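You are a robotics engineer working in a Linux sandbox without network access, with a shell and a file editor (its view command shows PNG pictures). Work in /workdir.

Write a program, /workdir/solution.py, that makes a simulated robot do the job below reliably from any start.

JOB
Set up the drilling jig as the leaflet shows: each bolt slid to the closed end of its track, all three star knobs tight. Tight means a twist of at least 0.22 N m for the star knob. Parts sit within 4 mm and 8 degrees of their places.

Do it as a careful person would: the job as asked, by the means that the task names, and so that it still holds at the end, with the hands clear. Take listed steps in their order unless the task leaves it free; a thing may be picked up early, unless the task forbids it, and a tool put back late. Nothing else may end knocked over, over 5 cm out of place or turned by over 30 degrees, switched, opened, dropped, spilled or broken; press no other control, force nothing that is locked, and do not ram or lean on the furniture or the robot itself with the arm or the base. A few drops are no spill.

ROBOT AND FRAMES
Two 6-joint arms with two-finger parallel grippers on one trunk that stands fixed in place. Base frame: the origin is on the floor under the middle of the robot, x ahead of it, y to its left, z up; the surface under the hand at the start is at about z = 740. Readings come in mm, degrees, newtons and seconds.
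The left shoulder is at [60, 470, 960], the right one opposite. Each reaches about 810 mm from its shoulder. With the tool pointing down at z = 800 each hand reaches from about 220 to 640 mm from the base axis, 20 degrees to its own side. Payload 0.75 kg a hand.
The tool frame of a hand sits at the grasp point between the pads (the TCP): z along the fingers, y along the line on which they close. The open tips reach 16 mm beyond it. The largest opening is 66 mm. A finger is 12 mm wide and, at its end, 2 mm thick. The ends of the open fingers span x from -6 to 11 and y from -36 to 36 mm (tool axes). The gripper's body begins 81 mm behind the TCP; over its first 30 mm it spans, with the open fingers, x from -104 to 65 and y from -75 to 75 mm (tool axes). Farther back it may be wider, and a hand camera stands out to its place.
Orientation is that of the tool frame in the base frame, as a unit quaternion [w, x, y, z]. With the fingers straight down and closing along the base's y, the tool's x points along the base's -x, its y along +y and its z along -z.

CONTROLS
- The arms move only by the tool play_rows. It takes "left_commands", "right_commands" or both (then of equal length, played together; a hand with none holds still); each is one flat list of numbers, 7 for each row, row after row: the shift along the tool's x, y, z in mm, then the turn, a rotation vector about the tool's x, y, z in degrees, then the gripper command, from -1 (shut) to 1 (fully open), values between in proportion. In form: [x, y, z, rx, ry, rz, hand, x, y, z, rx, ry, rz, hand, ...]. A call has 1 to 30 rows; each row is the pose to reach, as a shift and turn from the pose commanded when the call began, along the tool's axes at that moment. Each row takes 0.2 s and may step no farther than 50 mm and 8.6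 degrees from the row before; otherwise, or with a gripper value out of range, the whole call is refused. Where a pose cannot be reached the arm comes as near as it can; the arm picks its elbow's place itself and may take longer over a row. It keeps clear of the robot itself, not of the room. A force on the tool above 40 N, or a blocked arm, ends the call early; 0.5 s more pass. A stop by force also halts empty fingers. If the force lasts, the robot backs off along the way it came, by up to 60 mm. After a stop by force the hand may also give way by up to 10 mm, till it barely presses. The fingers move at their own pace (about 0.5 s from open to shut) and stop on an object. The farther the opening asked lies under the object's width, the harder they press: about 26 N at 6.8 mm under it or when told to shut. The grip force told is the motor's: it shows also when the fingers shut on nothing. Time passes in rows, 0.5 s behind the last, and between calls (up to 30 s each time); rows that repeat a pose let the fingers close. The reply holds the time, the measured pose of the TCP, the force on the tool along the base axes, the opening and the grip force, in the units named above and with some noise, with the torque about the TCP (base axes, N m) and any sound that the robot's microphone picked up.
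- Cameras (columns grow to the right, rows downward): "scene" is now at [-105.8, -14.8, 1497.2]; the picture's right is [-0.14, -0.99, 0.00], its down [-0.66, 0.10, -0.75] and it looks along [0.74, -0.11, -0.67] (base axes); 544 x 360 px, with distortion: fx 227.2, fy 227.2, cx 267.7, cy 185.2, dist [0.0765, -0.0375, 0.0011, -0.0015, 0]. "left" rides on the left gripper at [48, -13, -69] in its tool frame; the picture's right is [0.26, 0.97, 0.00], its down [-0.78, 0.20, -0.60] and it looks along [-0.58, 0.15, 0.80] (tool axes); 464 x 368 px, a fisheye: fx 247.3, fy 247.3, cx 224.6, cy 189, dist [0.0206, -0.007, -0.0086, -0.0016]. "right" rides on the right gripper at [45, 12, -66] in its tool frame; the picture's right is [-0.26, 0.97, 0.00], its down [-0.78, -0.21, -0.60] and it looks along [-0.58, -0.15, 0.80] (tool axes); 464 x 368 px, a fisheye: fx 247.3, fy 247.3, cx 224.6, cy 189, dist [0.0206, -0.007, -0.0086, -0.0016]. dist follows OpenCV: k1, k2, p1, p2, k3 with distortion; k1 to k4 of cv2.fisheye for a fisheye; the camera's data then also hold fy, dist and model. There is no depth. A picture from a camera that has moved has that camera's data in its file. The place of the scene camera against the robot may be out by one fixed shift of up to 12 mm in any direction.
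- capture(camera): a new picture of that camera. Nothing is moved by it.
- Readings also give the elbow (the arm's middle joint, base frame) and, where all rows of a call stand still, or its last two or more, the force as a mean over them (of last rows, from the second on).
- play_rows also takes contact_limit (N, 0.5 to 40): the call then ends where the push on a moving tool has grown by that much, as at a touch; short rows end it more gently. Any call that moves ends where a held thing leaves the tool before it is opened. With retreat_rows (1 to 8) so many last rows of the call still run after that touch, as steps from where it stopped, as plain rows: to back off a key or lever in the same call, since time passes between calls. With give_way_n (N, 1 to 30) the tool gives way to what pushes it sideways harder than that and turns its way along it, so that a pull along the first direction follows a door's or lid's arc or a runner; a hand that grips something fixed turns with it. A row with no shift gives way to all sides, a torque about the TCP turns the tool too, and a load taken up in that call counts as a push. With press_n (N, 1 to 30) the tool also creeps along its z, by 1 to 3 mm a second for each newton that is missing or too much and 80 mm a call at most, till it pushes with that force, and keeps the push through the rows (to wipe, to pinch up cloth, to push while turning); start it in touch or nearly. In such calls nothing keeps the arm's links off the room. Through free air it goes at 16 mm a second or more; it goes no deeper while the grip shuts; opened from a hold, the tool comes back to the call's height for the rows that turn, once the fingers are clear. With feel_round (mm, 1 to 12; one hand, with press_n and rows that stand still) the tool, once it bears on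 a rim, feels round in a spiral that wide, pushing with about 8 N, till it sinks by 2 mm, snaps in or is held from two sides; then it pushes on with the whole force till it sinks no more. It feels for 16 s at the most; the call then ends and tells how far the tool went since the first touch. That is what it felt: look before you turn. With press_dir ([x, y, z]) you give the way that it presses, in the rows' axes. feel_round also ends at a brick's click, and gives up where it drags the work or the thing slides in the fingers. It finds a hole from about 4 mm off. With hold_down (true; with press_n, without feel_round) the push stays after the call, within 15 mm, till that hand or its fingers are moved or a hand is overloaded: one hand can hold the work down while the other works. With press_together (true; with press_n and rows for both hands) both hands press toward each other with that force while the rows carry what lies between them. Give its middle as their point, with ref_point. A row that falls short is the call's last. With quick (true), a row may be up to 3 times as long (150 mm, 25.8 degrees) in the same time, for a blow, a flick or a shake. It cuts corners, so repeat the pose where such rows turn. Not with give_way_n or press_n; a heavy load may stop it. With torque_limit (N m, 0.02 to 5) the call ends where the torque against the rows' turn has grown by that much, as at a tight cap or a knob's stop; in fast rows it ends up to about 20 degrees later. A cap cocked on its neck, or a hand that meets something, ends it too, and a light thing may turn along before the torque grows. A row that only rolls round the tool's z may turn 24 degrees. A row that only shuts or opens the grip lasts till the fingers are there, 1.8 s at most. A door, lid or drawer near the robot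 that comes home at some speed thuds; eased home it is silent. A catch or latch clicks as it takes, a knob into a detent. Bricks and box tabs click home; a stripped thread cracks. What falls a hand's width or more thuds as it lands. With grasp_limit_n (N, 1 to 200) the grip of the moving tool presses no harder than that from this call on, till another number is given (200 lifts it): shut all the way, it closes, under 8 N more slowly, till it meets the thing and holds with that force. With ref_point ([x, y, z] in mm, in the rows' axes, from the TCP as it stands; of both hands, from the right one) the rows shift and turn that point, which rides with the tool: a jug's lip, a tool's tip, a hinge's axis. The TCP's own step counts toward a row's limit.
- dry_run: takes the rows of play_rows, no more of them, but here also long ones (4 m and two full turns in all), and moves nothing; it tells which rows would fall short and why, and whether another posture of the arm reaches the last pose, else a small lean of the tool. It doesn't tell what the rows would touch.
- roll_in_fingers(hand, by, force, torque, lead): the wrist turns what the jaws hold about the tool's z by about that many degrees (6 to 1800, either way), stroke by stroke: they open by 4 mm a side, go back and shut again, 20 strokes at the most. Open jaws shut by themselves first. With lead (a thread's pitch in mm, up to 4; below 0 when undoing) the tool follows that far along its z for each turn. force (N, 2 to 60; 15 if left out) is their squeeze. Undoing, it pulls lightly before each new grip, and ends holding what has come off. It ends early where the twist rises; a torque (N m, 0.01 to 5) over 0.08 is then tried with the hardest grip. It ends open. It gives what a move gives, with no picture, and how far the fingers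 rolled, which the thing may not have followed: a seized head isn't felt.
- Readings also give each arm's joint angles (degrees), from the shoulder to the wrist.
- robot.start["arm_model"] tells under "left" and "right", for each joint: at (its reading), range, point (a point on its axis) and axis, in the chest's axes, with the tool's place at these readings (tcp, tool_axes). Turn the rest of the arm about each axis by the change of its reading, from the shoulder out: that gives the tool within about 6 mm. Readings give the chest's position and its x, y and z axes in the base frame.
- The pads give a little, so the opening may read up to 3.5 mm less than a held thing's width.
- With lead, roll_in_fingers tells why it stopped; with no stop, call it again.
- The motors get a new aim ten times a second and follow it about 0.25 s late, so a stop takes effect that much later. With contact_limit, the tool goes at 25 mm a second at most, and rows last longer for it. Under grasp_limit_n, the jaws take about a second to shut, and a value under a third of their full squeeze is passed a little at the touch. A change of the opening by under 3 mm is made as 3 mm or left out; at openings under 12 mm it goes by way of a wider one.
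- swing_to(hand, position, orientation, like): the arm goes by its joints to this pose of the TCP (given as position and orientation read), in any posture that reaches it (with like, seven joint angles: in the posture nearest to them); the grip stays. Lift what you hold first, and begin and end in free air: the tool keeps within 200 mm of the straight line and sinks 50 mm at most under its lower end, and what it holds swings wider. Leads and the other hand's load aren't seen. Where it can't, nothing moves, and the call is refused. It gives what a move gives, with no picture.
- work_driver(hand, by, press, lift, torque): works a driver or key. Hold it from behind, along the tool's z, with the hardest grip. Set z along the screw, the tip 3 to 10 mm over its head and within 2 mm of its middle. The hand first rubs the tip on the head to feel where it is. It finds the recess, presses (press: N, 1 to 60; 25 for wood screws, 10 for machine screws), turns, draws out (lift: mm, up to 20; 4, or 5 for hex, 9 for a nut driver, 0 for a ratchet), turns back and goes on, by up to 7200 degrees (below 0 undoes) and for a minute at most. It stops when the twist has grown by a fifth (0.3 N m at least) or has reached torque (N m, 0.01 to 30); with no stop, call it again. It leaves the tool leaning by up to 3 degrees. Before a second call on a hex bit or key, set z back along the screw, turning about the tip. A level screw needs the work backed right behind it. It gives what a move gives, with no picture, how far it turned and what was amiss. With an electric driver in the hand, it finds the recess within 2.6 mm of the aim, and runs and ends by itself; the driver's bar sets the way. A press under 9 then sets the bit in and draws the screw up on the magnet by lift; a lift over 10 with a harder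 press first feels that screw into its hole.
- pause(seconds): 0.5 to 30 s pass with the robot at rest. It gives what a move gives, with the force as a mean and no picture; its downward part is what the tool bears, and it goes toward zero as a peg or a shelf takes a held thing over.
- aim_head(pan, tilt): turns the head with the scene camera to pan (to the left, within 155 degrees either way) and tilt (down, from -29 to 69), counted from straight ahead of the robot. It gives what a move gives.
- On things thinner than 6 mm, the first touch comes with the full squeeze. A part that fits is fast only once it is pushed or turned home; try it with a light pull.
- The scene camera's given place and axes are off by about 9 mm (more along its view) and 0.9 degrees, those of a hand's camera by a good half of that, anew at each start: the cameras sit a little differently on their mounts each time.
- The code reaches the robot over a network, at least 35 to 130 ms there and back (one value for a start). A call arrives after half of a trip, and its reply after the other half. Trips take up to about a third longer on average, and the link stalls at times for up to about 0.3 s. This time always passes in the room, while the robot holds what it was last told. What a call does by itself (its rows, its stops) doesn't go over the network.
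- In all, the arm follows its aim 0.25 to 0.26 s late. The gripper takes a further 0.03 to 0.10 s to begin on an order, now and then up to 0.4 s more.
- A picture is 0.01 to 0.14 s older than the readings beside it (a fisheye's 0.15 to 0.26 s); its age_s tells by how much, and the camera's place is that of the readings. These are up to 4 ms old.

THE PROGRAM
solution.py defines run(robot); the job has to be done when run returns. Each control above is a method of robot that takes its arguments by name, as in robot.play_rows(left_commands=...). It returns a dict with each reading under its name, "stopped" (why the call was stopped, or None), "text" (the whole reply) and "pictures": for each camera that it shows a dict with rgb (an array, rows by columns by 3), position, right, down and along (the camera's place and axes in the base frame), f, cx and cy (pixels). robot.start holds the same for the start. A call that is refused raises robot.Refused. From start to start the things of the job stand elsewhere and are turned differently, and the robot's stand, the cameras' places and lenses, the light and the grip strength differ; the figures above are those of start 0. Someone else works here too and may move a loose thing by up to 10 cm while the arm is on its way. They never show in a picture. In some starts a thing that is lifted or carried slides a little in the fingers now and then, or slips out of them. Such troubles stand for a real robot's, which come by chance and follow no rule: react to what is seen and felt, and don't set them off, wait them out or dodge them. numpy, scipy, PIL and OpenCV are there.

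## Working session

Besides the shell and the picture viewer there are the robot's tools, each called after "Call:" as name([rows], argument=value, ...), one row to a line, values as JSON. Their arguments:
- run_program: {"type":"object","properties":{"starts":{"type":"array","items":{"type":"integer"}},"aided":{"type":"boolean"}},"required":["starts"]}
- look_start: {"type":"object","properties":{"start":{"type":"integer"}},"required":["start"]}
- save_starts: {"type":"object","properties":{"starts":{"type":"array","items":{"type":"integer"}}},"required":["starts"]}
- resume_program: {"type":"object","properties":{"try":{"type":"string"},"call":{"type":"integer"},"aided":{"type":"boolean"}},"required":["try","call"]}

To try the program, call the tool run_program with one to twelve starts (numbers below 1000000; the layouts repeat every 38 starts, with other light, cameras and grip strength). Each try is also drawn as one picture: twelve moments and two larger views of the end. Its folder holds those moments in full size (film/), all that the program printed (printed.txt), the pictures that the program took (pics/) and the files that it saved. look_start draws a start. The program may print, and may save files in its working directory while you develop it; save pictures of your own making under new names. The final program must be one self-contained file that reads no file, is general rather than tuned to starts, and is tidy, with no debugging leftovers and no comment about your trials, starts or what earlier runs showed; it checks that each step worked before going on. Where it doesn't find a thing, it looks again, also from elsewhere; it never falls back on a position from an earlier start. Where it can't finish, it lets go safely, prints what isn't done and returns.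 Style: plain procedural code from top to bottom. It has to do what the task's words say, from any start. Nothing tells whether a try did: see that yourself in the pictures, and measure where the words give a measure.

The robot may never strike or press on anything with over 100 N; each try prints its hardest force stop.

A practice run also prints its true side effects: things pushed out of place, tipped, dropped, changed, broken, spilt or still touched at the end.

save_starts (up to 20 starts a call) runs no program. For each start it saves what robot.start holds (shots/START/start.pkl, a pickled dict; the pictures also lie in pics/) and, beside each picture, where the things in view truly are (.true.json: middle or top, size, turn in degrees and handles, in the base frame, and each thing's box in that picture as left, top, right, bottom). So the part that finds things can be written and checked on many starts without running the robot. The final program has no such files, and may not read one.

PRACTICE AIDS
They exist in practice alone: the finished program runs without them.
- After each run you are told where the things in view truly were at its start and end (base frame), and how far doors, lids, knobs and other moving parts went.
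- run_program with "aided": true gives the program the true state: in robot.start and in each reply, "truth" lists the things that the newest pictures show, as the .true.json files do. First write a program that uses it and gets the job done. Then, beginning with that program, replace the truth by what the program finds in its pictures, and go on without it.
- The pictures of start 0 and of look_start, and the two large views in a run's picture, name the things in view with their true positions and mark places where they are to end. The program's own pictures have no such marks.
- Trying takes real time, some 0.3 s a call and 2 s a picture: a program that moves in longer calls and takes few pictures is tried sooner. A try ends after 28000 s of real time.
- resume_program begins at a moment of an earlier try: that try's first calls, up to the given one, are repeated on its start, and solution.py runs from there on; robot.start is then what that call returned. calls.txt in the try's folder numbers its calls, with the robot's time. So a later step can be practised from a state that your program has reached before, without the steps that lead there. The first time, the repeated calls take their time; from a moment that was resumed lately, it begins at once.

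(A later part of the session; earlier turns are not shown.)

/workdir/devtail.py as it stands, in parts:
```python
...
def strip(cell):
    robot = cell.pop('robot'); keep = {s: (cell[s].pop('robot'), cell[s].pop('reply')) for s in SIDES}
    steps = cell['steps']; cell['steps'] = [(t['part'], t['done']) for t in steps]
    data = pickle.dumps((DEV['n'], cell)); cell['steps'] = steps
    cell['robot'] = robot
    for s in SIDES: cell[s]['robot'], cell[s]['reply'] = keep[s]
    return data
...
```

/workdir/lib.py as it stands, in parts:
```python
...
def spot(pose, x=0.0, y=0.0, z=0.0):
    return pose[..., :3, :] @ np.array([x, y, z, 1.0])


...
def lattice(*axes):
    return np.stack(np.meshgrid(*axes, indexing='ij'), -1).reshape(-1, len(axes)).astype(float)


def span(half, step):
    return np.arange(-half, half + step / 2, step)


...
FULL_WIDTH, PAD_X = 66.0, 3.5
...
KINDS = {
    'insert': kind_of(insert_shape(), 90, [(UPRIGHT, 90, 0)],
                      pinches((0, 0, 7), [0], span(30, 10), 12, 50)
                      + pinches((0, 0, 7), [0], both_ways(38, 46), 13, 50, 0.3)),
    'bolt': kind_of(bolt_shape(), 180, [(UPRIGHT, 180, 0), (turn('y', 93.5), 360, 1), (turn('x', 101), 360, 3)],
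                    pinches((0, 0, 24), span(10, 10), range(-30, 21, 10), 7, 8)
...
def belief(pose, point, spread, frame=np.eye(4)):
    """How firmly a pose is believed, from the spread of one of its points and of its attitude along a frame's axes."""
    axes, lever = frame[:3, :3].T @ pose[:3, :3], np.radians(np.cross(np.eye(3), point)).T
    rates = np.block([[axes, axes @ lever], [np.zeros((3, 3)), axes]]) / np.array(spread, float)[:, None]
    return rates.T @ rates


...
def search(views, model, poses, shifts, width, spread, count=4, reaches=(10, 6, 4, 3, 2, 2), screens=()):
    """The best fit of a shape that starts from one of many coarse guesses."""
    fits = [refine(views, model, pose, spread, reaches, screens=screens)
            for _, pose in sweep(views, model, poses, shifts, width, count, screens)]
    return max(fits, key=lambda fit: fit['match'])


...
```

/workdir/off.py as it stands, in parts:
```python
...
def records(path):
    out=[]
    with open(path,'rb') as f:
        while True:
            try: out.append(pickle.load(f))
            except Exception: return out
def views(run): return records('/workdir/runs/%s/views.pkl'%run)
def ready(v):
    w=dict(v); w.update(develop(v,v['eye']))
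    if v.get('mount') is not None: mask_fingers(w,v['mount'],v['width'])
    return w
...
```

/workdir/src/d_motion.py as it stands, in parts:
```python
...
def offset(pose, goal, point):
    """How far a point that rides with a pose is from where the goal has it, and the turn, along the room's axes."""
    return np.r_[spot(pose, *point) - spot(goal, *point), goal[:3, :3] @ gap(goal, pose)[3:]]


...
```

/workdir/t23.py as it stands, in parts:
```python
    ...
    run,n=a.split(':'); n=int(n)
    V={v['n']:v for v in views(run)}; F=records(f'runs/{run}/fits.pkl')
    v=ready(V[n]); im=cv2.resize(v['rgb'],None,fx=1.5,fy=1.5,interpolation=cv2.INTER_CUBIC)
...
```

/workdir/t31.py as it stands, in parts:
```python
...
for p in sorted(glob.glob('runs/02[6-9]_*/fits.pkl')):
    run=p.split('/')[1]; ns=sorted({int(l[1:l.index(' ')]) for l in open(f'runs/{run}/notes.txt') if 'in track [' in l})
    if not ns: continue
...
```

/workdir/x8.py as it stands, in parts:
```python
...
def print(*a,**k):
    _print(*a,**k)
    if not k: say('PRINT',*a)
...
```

```bash
cd /workdir && cat > t35.py <<'E'
from off import *
# how the bolt sits in the fingers at each look during the entry, against the fit at the stand
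ims=[]
for run in sys.argv[1:]:
    V={v['n']:v for v in views(run)}; F=records(f'runs/{run}/fits.pkl'); grip=None; o=''
    for l in open(f'runs/{run}/notes.txt'):
        if l[0]!='[': continue
        n=int(l[1:l.index(' ')])
        if ' yerr ' in l:
            T=[T for a,k,T in F if a==n and k=='bolt'][-1]; grip=inv(T)@V[n]['tool']; n0=n; first=True; o+='\n %d:'%n
        elif grip is not None and ((' base ' in l and first and n>n0) or 'NOSE' in l):
            first=False; v=ready(V[n]); pose=v['tool']@inv(grip)
            prior=belief(pose,spot(grip,PAD_X,0,10),[1,0.4,3,1.5,3,1.5],v['tool'])
            shifts=lattice(span(3,1),[0],span(6,1))@v['tool'][:3,:3].T
            f=search([v],KINDS['bolt'],[pose],shifts,1.2,prior,3,(4,3,2,2))
            d=offset(f['pose'],pose,(0,0,0)); d=inv(pose)[:3,:3]@d[:3]
            h=float(l.split('[')[2].split()[2].strip(']')) if 'NOSE' in l else 0; dep=float(l.split('[')[2].split()[1]) if 'NOSE' in l else 0
            o+=' [%.0f/%.1f dx%.1f dz%.1f m%.1f]'%(dep,h,d[0],d[2],f['match'])
    print(run,o)
E
python t35.py 032_start1 032_start2 032_start6 032_start7 032_start10 032_start11 032_start5
```

```text
032_start1 
 153: [0/0.0 dx-0.6 dz1.8 m0.6] [6/3.6 dx-1.0 dz1.7 m0.2] [10/4.5 dx0.7 dz-3.0 m0.4] [28/3.7 dx-1.3 dz-0.6 m0.5]
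 223: [0/0.0 dx0.6 dz1.3 m0.6] [8/3.5 dx-0.3 dz-3.0 m0.1] [26/3.9 dx1.9 dz-3.9 m0.4]
 543: [0/0.0 dx-0.8 dz2.5 m0.4] [12/1.8 dx-0.4 dz1.0 m0.4] [29/0.4 dx-3.0 dz-2.5 m0.3]
032_start2 
 163: [0/0.0 dx-1.7 dz3.2 m0.6] [10/-0.1 dx-1.6 dz3.0 m0.4] [30/0.5 dx-0.7 dz1.6 m0.5]
 232: [0/0.0 dx-0.1 dz-0.3 m0.7] [10/-3.2 dx0.2 dz4.0 m0.5] [30/-2.9 dx-0.1 dz3.1 m0.4]
 563: [0/0.0 dx0.1 dz0.3 m0.7] [10/0.2 dx-1.0 dz-1.5 m0.5] [27/1.4 dx-0.0 dz0.2 m0.5]
032_start6 
 143: [0/0.0 dx-0.8 dz2.0 m0.4] [4/0.1 dx-0.1 dz-0.3 m0.5] [5/0.3 dx-1.4 dz1.1 m0.4] [5/0.6 dx-1.2 dz1.2 m0.4] [5/1.0 dx-1.1 dz0.8 m0.3]
 228: [0/0.0 dx1.3 dz1.1 m0.6] [14/1.4 dx-0.5 dz-6.6 m0.3] [26/2.6 dx-1.9 dz-2.3 m0.5]
 331: [0/0.0 dx1.2 dz2.3 m0.7] [6/3.5 dx-4.4 dz-3.7 m0.3] [7/5.0 dx1.0 dz4.2 m0.2] [7/4.8 dx1.1 dz4.6 m0.2] [7/5.4 dx0.9 dz4.6 m0.2]
 376: [0/0.0 dx3.3 dz2.6 m0.7] [4/4.2 dx-2.6 dz-4.3 m0.3] [5/3.5 dx1.1 dz4.4 m0.3] [5/2.8 dx2.4 dz7.2 m0.2] [7/1.7 dx-2.3 dz-4.6 m0.2]
 423: [0/0.0 dx2.1 dz1.0 m0.7] [9/4.4 dx2.1 dz0.0 m0.6] [28/4.7 dx1.0 dz-1.7 m0.5]
032_start7 
 138: [0/0.0 dx1.8 dz-0.4 m0.6] [12/1.0 dx0.3 dz0.5 m0.5] [30/0.4 dx-2.8 dz3.8 m0.5]
 202: [0/0.0 dx0.9 dz2.7 m0.6] [8/0.1 dx2.0 dz3.3 m0.5] [28/0.2 dx2.3 dz4.4 m0.5]
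 575: [0/0.0 dx2.4 dz6.3 m0.6] [2/-4.7 dx-0.1 dz5.9 m0.7]
 629: [0/0.0 dx2.1 dz1.6 m0.6] [8/3.2 dx-3.9 dz-5.0 m0.2] [26/2.1 dx3.2 dz0.8 m0.5]
032_start10 
 127: [0/0.0 dx0.5 dz-1.6 m0.7] [7/0.8 dx0.7 dz-0.6 m0.4] [27/0.8 dx-1.1 dz2.8 m0.5]
 201: [0/0.0 dx-0.0 dz-0.5 m0.8] [7/2.9 dx0.9 dz-0.1 m0.4] [7/3.3 dx1.8 dz1.3 m0.5] [19/2.6 dx0.8 dz0.3 m0.5] [29/2.1 dx0.8 dz0.4 m0.4]
 547: [0/0.0 dx0.3 dz0.6 m0.5] [14/2.8 dx0.9 dz-0.6 m0.5] [30/2.5 dx0.6 dz-1.3 m0.3]
032_start11 
 178: [0/0.0 dx-1.1 dz-0.3 m0.5] [10/2.7 dx1.5 dz-1.8 m0.5] [26/2.4 dx1.6 dz-1.3 m0.5]
 264: [0/0.0 dx0.3 dz0.7 m0.6] [11/0.3 dx-0.3 dz0.4 m0.5] [27/1.2 dx1.1 dz1.1 m0.5]
 563: [0/0.0 dx0.1 dz0.7 m0.6] [12/1.9 dx0.9 dz0.7 m0.3] [26/1.9 dx0.2 dz-1.1 m0.4]
032_start5 
 126: [0/0.0 dx-1.9 dz3.4 m0.4] [8/0.5 dx-1.0 dz-2.6 m0.4] [10/-0.0 dx-3.2 dz2.3 m0.1]
 212: [0/0.0 dx-1.5 dz-0.9 m0.7] [5/3.8 dx-1.7 dz2.5 m0.5] [4/4.2 dx-1.1 dz-5.4 m0.4] [4/4.8 dx-1.1 dz0.7 m0.4] [4/5.8 dx-3.5 dz2.8 m0.4]
 266: [0/0.0 dx-2.9 dz2.6 m0.6] [3/2.6 dx-0.3 dz-7.1 m0.2] [5/3.5 dx-0.6 dz-5.7 m0.2] [6/4.0 dx0.0 dz-4.1 m0.1] [7/5.0 dx0.8 dz-2.3 m0.2]
 315: [0/0.0 dx1.1 dz1.2 m0.6] [7/0.3 dx1.3 dz0.2 m0.6] [26/0.9 dx-1.7 dz2.7 m0.4]
 384: [0/0.0 dx0.7 dz1.6 m0.7] [9/1.2 dx0.6 dz1.1 m0.5] [28/0.8 dx2.0 dz1.7 m0.5]
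 894: [0/0.0 dx-0.1 dz-0.3 m0.6] [11/1.6 dx2.8 dz4.5 m0.4] [29/0.9 dx0.8 dz1.2 m0.4]
```

```bash
cd /workdir && wc -l src/*.py && cat src/a_geometry.py src/b_models.py src/b_parts.py
```

```text
   143 src/a_geometry.py
   182 src/b_models.py
    91 src/b_parts.py
   204 src/c_vision.py
   229 src/d_motion.py
   106 src/e_calibration.py
   193 src/f_survey.py
   161 src/g_plan.py
   211 src/h_handling.py
    63 src/i_base.py
   397 src/j_fitting.py
    36 src/k_steps.py
    89 src/z_run.py
  2105 total
"""Set up the drilling jig: insert, two bolts, fence, two knobs, third bolt, stop, third knob.

Lengths are in mm and angles in degrees. A pose is a 4 x 4 matrix in the room's frame.
"""
import cv2
import numpy as np
from numpy.linalg import inv, norm
from scipy.optimize import least_squares
from scipy.spatial import ConvexHull
from scipy.spatial.transform import Rotation

TABLE = 740.0
SIDES = {'left': 1, 'right': -1}
UP = np.array([0.0, 0.0, 1.0])
DOWN = np.diag([-1.0, 1.0, -1.0, 1.0])


class Trouble(Exception):
    """A step did not go as planned."""


# ---------------------------------------------------------------- poses

def shift(x=0.0, y=0.0, z=0.0):
    pose = np.eye(4)
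    pose[:3, 3] = x, y, z
    return pose


def turn(axis, degrees):
    i, j = {'x': (1, 2), 'y': (2, 0), 'z': (0, 1)}[axis]
    pose = np.eye(4)
    pose[i, i] = pose[j, j] = np.cos(np.radians(degrees))
    pose[j, i] = np.sin(np.radians(degrees))
    pose[i, j] = -pose[j, i]
    return pose


def nudge(step):
    """The pose given by a shift and a rotation vector."""
    pose = shift(*step[:3])
    pose[:3, :3] = cv2.Rodrigues(np.radians(np.asarray(step[3:], float)))[0]
    return pose


def gap(start, end):
    """Shift and rotation vector from one pose to another, along the first one's axes."""
    step = inv(start) @ end
    return np.r_[step[:3, 3], Rotation.from_matrix(step[:3, :3]).as_rotvec(degrees=True)]


def between(start, end, count):
    """Evenly spaced poses along the straight way, without the first."""
    step = gap(start, end)
    return [start @ nudge(step * k / count) for k in range(1, count + 1)]


def apply(pose, points):
    return np.asarray(points, float) @ np.swapaxes(pose[..., :3, :3], -1, -2) + pose[..., None, :3, 3]


def spot(pose, x=0.0, y=0.0, z=0.0):
    return pose[..., :3, :] @ np.array([x, y, z, 1.0])


def unit(vectors):
    return vectors / (norm(vectors, axis=-1, keepdims=True) + 1e-9)


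def heading(pose):
    return np.degrees(np.arctan2(pose[..., 1, 0], pose[..., 0, 0]))


def tilt(pose):
    return np.degrees(np.arccos(np.clip(pose[..., 2, 2], -1, 1)))


def wrap(angle, period=360.0):
    return (angle + period / 2) % period - period / 2


def flat(x, y, yaw, z=TABLE):
    return shift(x, y, z) @ turn('z', yaw)


def lattice(*axes):
    return np.stack(np.meshgrid(*axes, indexing='ij'), -1).reshape(-1, len(axes)).astype(float)


def span(half, step):
    return np.arange(-half, half + step / 2, step)


# ---------------------------------------------------------------- arm kinematics

ELBOW_OFFSET, UPPER_ARM, FOREARM, HAND = 59.5, 300.0, 300.0, 199.75
JOINT_LOW = np.array([-120, -60, 33, -150, 14, -168])
JOINT_HIGH = np.array([120, 68, 150, 150, 116, 168])


def shoulder(side):
    return np.array([60.0, 470.0 * SIDES[side], 960.0])


def forward(side, q):
    """The tool's pose at six joint angles."""
    return (shift(*shoulder(side)) @ turn('z', q[0]) @ turn('y', q[1]) @ shift(ELBOW_OFFSET, 0, UPPER_ARM)
            @ turn('y', q[2]) @ shift(z=FOREARM) @ turn('z', q[3]) @ turn('y', q[4]) @ turn('z', q[5])
            @ shift(z=HAND))


def inverse(side, poses):
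    """The joint angles for one tool pose or a stack of them; out of reach the elbow comes out straight."""
    x, y, z = np.moveaxis(spot(poses, z=-HAND) - shoulder(side), -1, 0)
    upper, out = np.hypot(ELBOW_OFFSET, UPPER_ARM), np.hypot(x, y)
    far, slope, swing = np.hypot(out, z), np.arctan2(out, z), np.arctan2(y, x)
    lift = slope - np.arccos(np.clip((upper ** 2 + far ** 2 - FOREARM ** 2) / (2 * upper * far), -1, 1))
    lift -= np.arctan2(ELBOW_OFFSET, UPPER_ARM)
    pitch = slope + np.arccos(np.clip((FOREARM ** 2 + far ** 2 - upper ** 2) / (2 * FOREARM * far), -1, 1))
    cs, ss, cp, sp = np.cos(swing), np.sin(swing), np.cos(pitch), np.sin(pitch)
    axes = np.array([[cs * cp, ss * cp, -sp], [-ss, cs, 0 * cs], [cs * sp, ss * sp, cp]])
    wrist = np.einsum('ik...,...kj->ij...', axes, poses[..., :3, :3])
    return np.degrees(np.stack([swing, lift, pitch - lift, np.arctan2(wrist[1, 2], wrist[0, 2]),
                                np.arccos(np.clip(wrist[2, 2], -1, 1)), np.arctan2(wrist[2, 1], -wrist[2, 0])], -1))


def true_pose(side, errors, q):
    """The tool's pose once six joint offsets and a shift of the shoulder are allowed for."""
    return shift(*errors[6:]) @ forward(side, q + errors[:6])


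def joints_for(arm, poses):
    return inverse(arm['side'], shift(*-arm['errors'][6:]) @ poses) - arm['errors'][:6]


def strain(arm, poses):
    """How awkward tool poses are for an arm: 0 is easy, infinite is out of reach. A stretched elbow is worst."""
    q = joints_for(arm, poses)
    margin = np.minimum(q - JOINT_LOW, JOINT_HIGH - q)
    cost = np.maximum(1 - margin / [10, 6, 20, 70, 20, 40], 0) ** 2 @ [1, 1, 6, 1, 1, 1]
    return np.where((margin > 0).all(-1), cost, np.inf)


# ---------------------------------------------------------------- shapes
# A shape is a set of points on edges. Each has the edge's direction, the side on which the colour
# named by its tint lies, and the normals of the two faces that meet there (zero for a plain line).
# Convex bodies tell what is hidden and where there is no room.

BRIGHT, DARK, ANY = (1, 0, 0), (-1, 0, 0), (0, 0, 0)
WOOD, YELLOW, SLATE, PAPER, RED = (0.5, 1.2, 0), (0.15, 1.5, 0), (-0.4, -1, 0), (0.5, -1, 0), (0, 0, 1.2)


def line(start, end, inward, tint, count, faces=((0, 0, 0), (0, 0, 0))):
    start, end = np.array(start, float), np.array(end, float)
    return [np.r_[start + (end - start) * (k + 0.5) / count, (end - start) / count, inward, tint, np.ravel(faces)]
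            for k in range(count)]


def circle(radius, count=24, x=0.0, y=0.0):
    angles = np.arange(count) * 2 * np.pi / count
    return np.c_[x + radius * np.cos(angles), y + radius * np.sin(angles)]


def rectangle(x0, x1, y0, y1):
    return np.array([[x0, y0], [x1, y0], [x1, y1], [x0, y1]], float)


def outward(outline):
    sides = np.roll(outline, -1, 0) - outline
    return unit(np.c_[sides[:, 1], -sides[:, 0], np.zeros(len(outline))])


def ring(outline, z, tint):
    """A painted outline, counter-clockwise, with the tint inside."""
    return [row for a, b, normal in zip(outline, np.roll(outline, -1, 0), outward(outline))
            for row in line([*a, z], [*b, z], -normal, tint, int(np.ceil(norm(b - a) / 3)))]


def prism(outline, z0, z1, tint, spacing, rims=(-1, 1)):
    """The edges of a counter-clockwise outline drawn out along z; rims names the ends that show."""
    rows, normals = [], outward(outline)
    for k, (a, b) in enumerate(zip(outline, np.roll(outline, -1, 0))):
        for end in rims:
            z, faces = z1 if end > 0 else z0, np.array([normals[k], end * UP])
            rows += line([*a, z], [*b, z], -faces.sum(0), tint, int(np.ceil(norm(b - a) / spacing)), faces)
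        faces = normals[[k - 1, k]]
        rows += line([*a, z0], [*a, z1], -faces.sum(0), tint, int(np.ceil((z1 - z0) / spacing)), faces)
    return rows


def stack(outline, *heights):
    return np.concatenate([np.c_[outline, np.full(len(outline), z)] for z in heights])


def box(x0, x1, y0, y1, z0, z1):
    return stack(rectangle(x0, x1, y0, y1), z0, z1)


def convex(points, tint, spacing):
    """The edges of the convex body around some points."""
    hull, rows = ConvexHull(points), []
    for k, (corners, neighbours) in enumerate(zip(hull.simplices, hull.neighbors)):
        for opposite, other in enumerate(neighbours):
            faces = hull.equations[[k, other], :3]
            if other > k and faces[0] @ faces[1] < 0.9999:
                a, b = points[np.delete(corners, opposite)]
                rows += line(a, b, -faces.sum(0), tint, int(np.ceil(norm(b - a) / spacing)), faces)
    return rows


def shape(rows, bodies=(), creases=0.0, frame=np.eye(4)):
    rows = np.array(rows).reshape(-1, 6, 3)
    turned, bodies = rows @ frame[:3, :3].T, [apply(frame, body) for body in bodies]
    return {'at': turned[:, 0] + frame[:3, 3], 'along': turned[:, 1], 'inward': unit(turned[:, 2]),
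            'tint': rows[:, 3], 'faces': turned[:, 4:], 'creases': creases, 'bodies': bodies,
            'solids': [np.unique(ConvexHull(body).equations.round(5) + 0.0, axis=0) for body in bodies]}


def joined(first, second):
    return {key: np.r_[value, second[key]] if isinstance(value, np.ndarray) else value + second[key] for key, value in first.items()}


BASE_TOP, TRACK_X, TRACK_END, TRACK_DEPTH = 26.0, 100.0, 78.0, 8.0
POCKET, POCKET_HALF, POCKET_DEPTH = (19.7, -42.3), 25.4, 10.3
FENCE_TOP, FLANGE_TOP, FENCE_TRACK, FENCE_END, FENCE_HOLE = 32.0, 18.0, -25.2, -50.0, 20.6
BOLT_LENGTH, KNOB_HEIGHT, STOP_PLATE, INSERT_THICK, BOARD_TOP = 40.0, 37.0, 18.0, 10.3, 9.0
BOLT_Y, THIRD_BOLT_X = TRACK_END - 10.5, FENCE_END + 10.5
SEATS = {'fence': shift(0, BOLT_Y - FENCE_HOLE, BASE_TOP)}
SEATS['stop'] = SEATS['fence'] @ shift(THIRD_BOLT_X, FENCE_TRACK, FENCE_TOP)


def base_shape():
    """The plywood base: x along its length, y toward the closed ends of the tracks."""
    (px, py), half, notch, gate, top = POCKET, POCKET_HALF, 44.8, 13.9, BASE_TOP
    rows = line([-150, 100, top], [150, 100, top], [0, -1, 0], BRIGHT, 75)
    for a, b in ((-150, -112), (-88, 88), (112, 150)):
        rows += line([a, -100, top], [b, -100, top], [0, 1, 0], BRIGHT, (b - a) // 4)
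    for s in (-1, 1):
        rows += line([s * 150, -100, top], [s * 150, 100, top], [-s, 0, 0], BRIGHT, 50)
        rows += line([s * TRACK_X - 4.3, TRACK_END, top], [s * TRACK_X + 4.3, TRACK_END, top], [0, 1, 0], BRIGHT, 4)
        rows += line([px - half, py + s * half, top], [px + half, py + s * half, top], [0, s, 0], BRIGHT, 16)
        rows += line([px + s * notch, py - gate, top], [px + s * notch, py + gate, top], [s, 0, 0], BRIGHT, 10)
        for k in (-1, 1):
            x = k * TRACK_X
            rows += line([x + s * 9.5, -98, top], [x + s * 9.5, TRACK_END, top], [s, 0, 0], YELLOW, 45)
            rows += line([x + s * 4.3, -90, top], [x + s * 4.3, TRACK_END, top], [s, 0, 0], ANY, 30)
            corner = [px + s * half, py + k * gate, top]
            rows += line(corner, [px + s * half, py + k * half, top], [s, 0, 0], BRIGHT, 4)
            rows += line(corner, [px + s * notch, py + k * gate, top], [0, k, 0], BRIGHT, 6)
    return shape(rows, [box(-150, 150, -100, 100, 0, top)])


def fence_shape(frame=np.eye(4)):
    """The fence: x toward the open end of its track, y toward the flange."""
    front, wall, back, top, low = -40.5, -10.0, 40.5, FENCE_TOP, FLANGE_TOP
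    rows = line([-150, front, top], [150, front, top], [0, 1, 0], BRIGHT, 75)
    rows += line([-150, wall, top], [150, wall, top], [0, -1, 0], BRIGHT, 75)
    rows += line([-150, wall, low], [150, wall, low], [0, 1, 0], BRIGHT, 75)
    rows += line([-150, back, low], [150, back, low], [0, -1, 0], BRIGHT, 75)
    rows += line([-150, front, top], [-150, wall, top], [1, 0, 0], BRIGHT, 10)
    rows += line([FENCE_END, FENCE_TRACK - 4.3, top], [FENCE_END, FENCE_TRACK + 4.3, top], [-1, 0, 0], BRIGHT, 4)
    for s in (-1, 1):
        rows += line([s * 150, wall, low], [s * 150, back, low], [-s, 0, 0], BRIGHT, 15)
        rows += line([150, FENCE_TRACK + s * 9.5, top], [150, FENCE_TRACK + s * 15.2, top], [-1, 0, 0], BRIGHT, 3)
        rows += line([FENCE_END, FENCE_TRACK + s * 9.5, top], [148, FENCE_TRACK + s * 9.5, top], [0, s, 0], WOOD, 50)
        rows += line([FENCE_END, FENCE_TRACK + s * 4.3, top], [140, FENCE_TRACK + s * 4.3, top], [0, s, 0], ANY, 30)
        rows += ring(circle(4.7, 16, s * TRACK_X, FENCE_HOLE), low, DARK)
    return shape(rows, [box(-150, 150, wall - 1, back, 0, low), box(-150, 150, front, wall, 0, top)], frame=frame)


def bolt_shape():
    """A bolt that stands on its head, which is longest along y."""
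    head = np.r_[box(-6, 6, -7, 7, 0, 4.6), box(-3.5, 3.5, -11, 11, 0.6, 3.6)]
    shank = np.r_[stack(circle(4, 16), 3.6, BOLT_LENGTH - 1.2), stack(circle(2.8, 16), BOLT_LENGTH)]
    return shape(convex(head, ANY, 1.5) + convex(shank, ANY, 1.5), [head, shank], 0.3)


def knob_shape():
    """A star knob on its hub, with a lobe along x."""
    star = circle(1, 60) * (17.15 + 2.7 * np.cos(np.arange(60) * np.pi / 5))[:, None]
    hub, neck = circle(9.8, 20), 22.2
    rows = prism(star, neck, KNOB_HEIGHT, DARK, 2.5) + prism(hub, 0, neck, DARK, 2.5, (-1,))
    rows += ring(circle(7.3), KNOB_HEIGHT, BRIGHT)
    lobes = [star[np.r_[k - 3:k + 4, k - 33:k - 26]] for k in (0, 10, 20)]
    bodies = [stack(outline, neck, KNOB_HEIGHT) for outline in lobes + [star[5::10]]]
    return shape(rows, [stack(hub, 0, neck + 1)] + bodies, 0.15)


def stop_shape():
    """The stop, from the middle of its hole's lower end; its leg hangs down on the -y side."""
    profile = np.array([[16, 0], [16, STOP_PLATE], [-29.3, STOP_PLATE], [-29.3, -30], [-15.4, -30], [-15.4, 0]])
    frame = turn('z', 90) @ turn('x', 90)
    rows = prism(profile, -18, 18, RED, 2.5)
    for z in (0, STOP_PLATE):
        rows += [np.r_[np.reshape(row[:9], (3, 3)).dot(frame[:3, :3]).ravel(), row[9:]] for row in ring(circle(4.6, 16), z, DARK)]
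    return shape(rows, [box(-29.3, 16, 0, STOP_PLATE, -18, 18), box(-29.3, -15.4, -30, STOP_PLATE, -18, 18)], 0.3, frame)


def insert_shape():
    body = box(-25, 25, -25, 25, 0, INSERT_THICK)
    return shape(convex(body, ANY, 2.5), [body], 0.6)


def board_shape(half_x, half_y, *blocks):
    body = box(-half_x, half_x, -half_y, half_y, 0, BOARD_TOP)
    return shape(convex(body, SLATE, 5), [body, *blocks])


def leaflet_shape():
    sheet = np.array([[-210, -96, 2], [210, -96, 2], [210, 38, 265], [-210, 38, 265]])
    rows = [row for a, b in zip(sheet, np.roll(sheet, -1, 0)) for row in line(a, b, sheet.mean(0) - (a + b) / 2, PAPER, 60)]
    return dict(shape(rows), bodies=[box(-220, 220, z / 2 - 125, 100, 0, z) for z in range(30, 300, 40)])


def finger_shape(width, frame):
    """The outline of the two fingers near their tips, in the given frame."""
    rows = []
    for s in (-1, 1):
        y = s * width / 2
        rows += line([-1, y + s * 0.13, 14.7], [-24.6, y + s * 6.65, -50.7], [1, 0, 0], DARK, 30)
        rows += line([0.5, y, 16], [8.5, y, 16], [0, 0, -1], DARK, 8)
        rows += line([9.7, y + s * 1.57, 15], [15.8, y + s * 15.2, -15.7], [-1, 0, -1], DARK, 20)
    return shape(rows, frame=frame)


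# ---------------------------------------------------------------- the gripper and the parts

FULL_WIDTH, PAD_X = 66.0, 3.5
BASE = base_shape()
FENCED_BASE = joined(BASE, fence_shape(SEATS['fence']))
FIXTURES = {'knob board': board_shape(70, 110), 'fence board': board_shape(100, 155, box(26, 78, 52, 86, 0, 43)),
            'leaflet': leaflet_shape()}


def gripper_outline():
    """Points on the outside of the shut gripper: x, y, z, the way it opens, and how coarse the points are there."""
    sections = ((16, -1.5, 9, 2.5), (11, -3, 10, 4.5), (6, -5, 11, 7), (0, -7, 12.5, 10), (-8, -9, 14, 13),
                (-18, -12, 16, 18), (-30, -17, 20, 30), (-42, -22, 24, 40))
    fingers = [(x, s * y, z, s, z < 0) for z, back, front, thick in sections for x in (back, (back + front) / 2, front)
               for y in (0, thick) for s in (-1, 1) if y or x != (back + front) / 2]
    body = np.r_[lattice([35, 58], [-28, 0, 28], [-56]), lattice([-100, -60, -20, 20, 60], span(70, 35), [-76])]
    return np.r_[np.array(fingers, float), np.c_[body, np.zeros(len(body)), np.full(len(body), 2)]]


GRIPPER = gripper_outline()


def gripper_points(width):
    return GRIPPER[:, :3] + np.multiply.outer(width, np.outer(GRIPPER[:, 3], [0, 0.5, 0]))


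def pinches(point, azimuths, pitches, depth, width, cost=0.0):
    """Grips on a point of a part, which lies between the fingers at that depth along the tool's z.

    A grip with a cost serves only to move or turn the part, not to fit it.
    """
    return [(shift(*point) @ turn('z', azimuth) @ turn('y', pitch) @ DOWN @ shift(-PAD_X, 0, -depth), width, cost)
            for azimuth in azimuths for pitch in pitches]


def kind_of(model, symmetry, rests, grips):
    """All about one kind of part.

    A rest is a way to lie, the turn after which that looks the same again, and the cost of laying the part so.
    """
    corners = np.concatenate(model['bodies'])
    middle = (corners.min(0) + corners.max(0)) / 2
    rests = [(shift(*-spot(way, *middle)[:2], -apply(way, corners)[:, 2].min()) @ way, period, cost)
             for way, period, cost in rests]
    poses, widths, costs = map(np.array, zip(*grips))
    return dict(model, corners=corners, middle=middle, rests=rests, grips=poses, widths=widths, costs=costs,
                twins=np.array([turn('z', angle) for angle in range(0, 360, symmetry)]))


def both_ways(*angles):
    return [sign * angle for angle in angles for sign in (-1, 1)]


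UPRIGHT = np.eye(4)
KINDS = {
    'insert': kind_of(insert_shape(), 90, [(UPRIGHT, 90, 0)],
                      pinches((0, 0, 7), [0], span(30, 10), 12, 50)
                      + pinches((0, 0, 7), [0], both_ways(38, 46), 13, 50, 0.3)),
    'bolt': kind_of(bolt_shape(), 180, [(UPRIGHT, 180, 0), (turn('y', 93.5), 360, 1), (turn('x', 101), 360, 3)],
                    pinches((0, 0, 24), span(10, 10), range(-30, 21, 10), 7, 8)
                    + pinches((0, 0, 26), range(0, 180, 20), span(36, 18), 7, 8, 0.3)
                    + pinches((0, 0, 24), (0, 90), both_ways(42, 48, 55, 62, 75, 90, 110, 128), 13, 8, 0.3)),
    'fence': kind_of(fence_shape(), 360, [(UPRIGHT, 360, 0)],
                     pinches((0, FENCE_TRACK, 27), (0, 180), span(30, 10), 9, 30.5)),
    'knob': kind_of(knob_shape(), 60, [(UPRIGHT, 60, 0), (turn('x', 180), 60, 0.5), (turn('x', 90), 360, 0.5),
                                       (turn('x', 70), 360, 1), (turn('y', 68), 360, 9)],
                    [(shift(z=35) @ DOWN, 33, 0)]
                    + pinches((0, 0, 29), [0], both_ways(15, 25, 35, 42, 49, 70, 90), 9, 33, 0.2)
                    + pinches((0, 0, 29), [30], both_ways(25, 35, 45), 9, 39.7, 1)
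                    + pinches((0, 0, 11), (0, 30), both_ways(90, 115, 125, 133, 140, 160, 180), 10, 19.6, 0.3)),
    'stop': kind_of(stop_shape(), 360, [(turn('x', -44), 360, 0), (turn('x', 90), 360, 0.5), (turn('y', 90), 360, 0.5),
                                        (turn('y', -90), 360, 0.5), (turn('x', 180), 360, 1)],
                    pinches((0, -17, 9), (90, 270), range(-180, 180, 9), 9, 36)
                    + pinches((0, -6.6, 9), (0, 180), range(-180, 180, 10), 10, 45.3))}

PUSH_OPENING = 36.0
PUSHES = np.array([shift(0, -4, TRACK_DEPTH + 5 + abs(pitch) / 12) @ turn('z', yaw) @ turn('x', lean) @ turn('y', pitch)
                   @ turn('z', 90 - 90 * s) @ DOWN @ shift(-PAD_X, s * PUSH_OPENING / 2, -16)
                   for yaw in span(20, 10) for lean in (2, 10, 20) for pitch in span(36, 12) for s in (-1, 1)])


def centre(part):
    return spot(part['pose'], *KINDS[part['kind']]['middle'])


def resting(kind, step):
    """Every way in which a part can lie at the origin, turned in steps, and the cost of each."""
    ways = [(turn('z', yaw) @ way, cost) for way, period, cost in KINDS[kind]['rests'] for yaw in range(0, period, step)]
    return tuple(map(np.array, zip(*ways)))
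```

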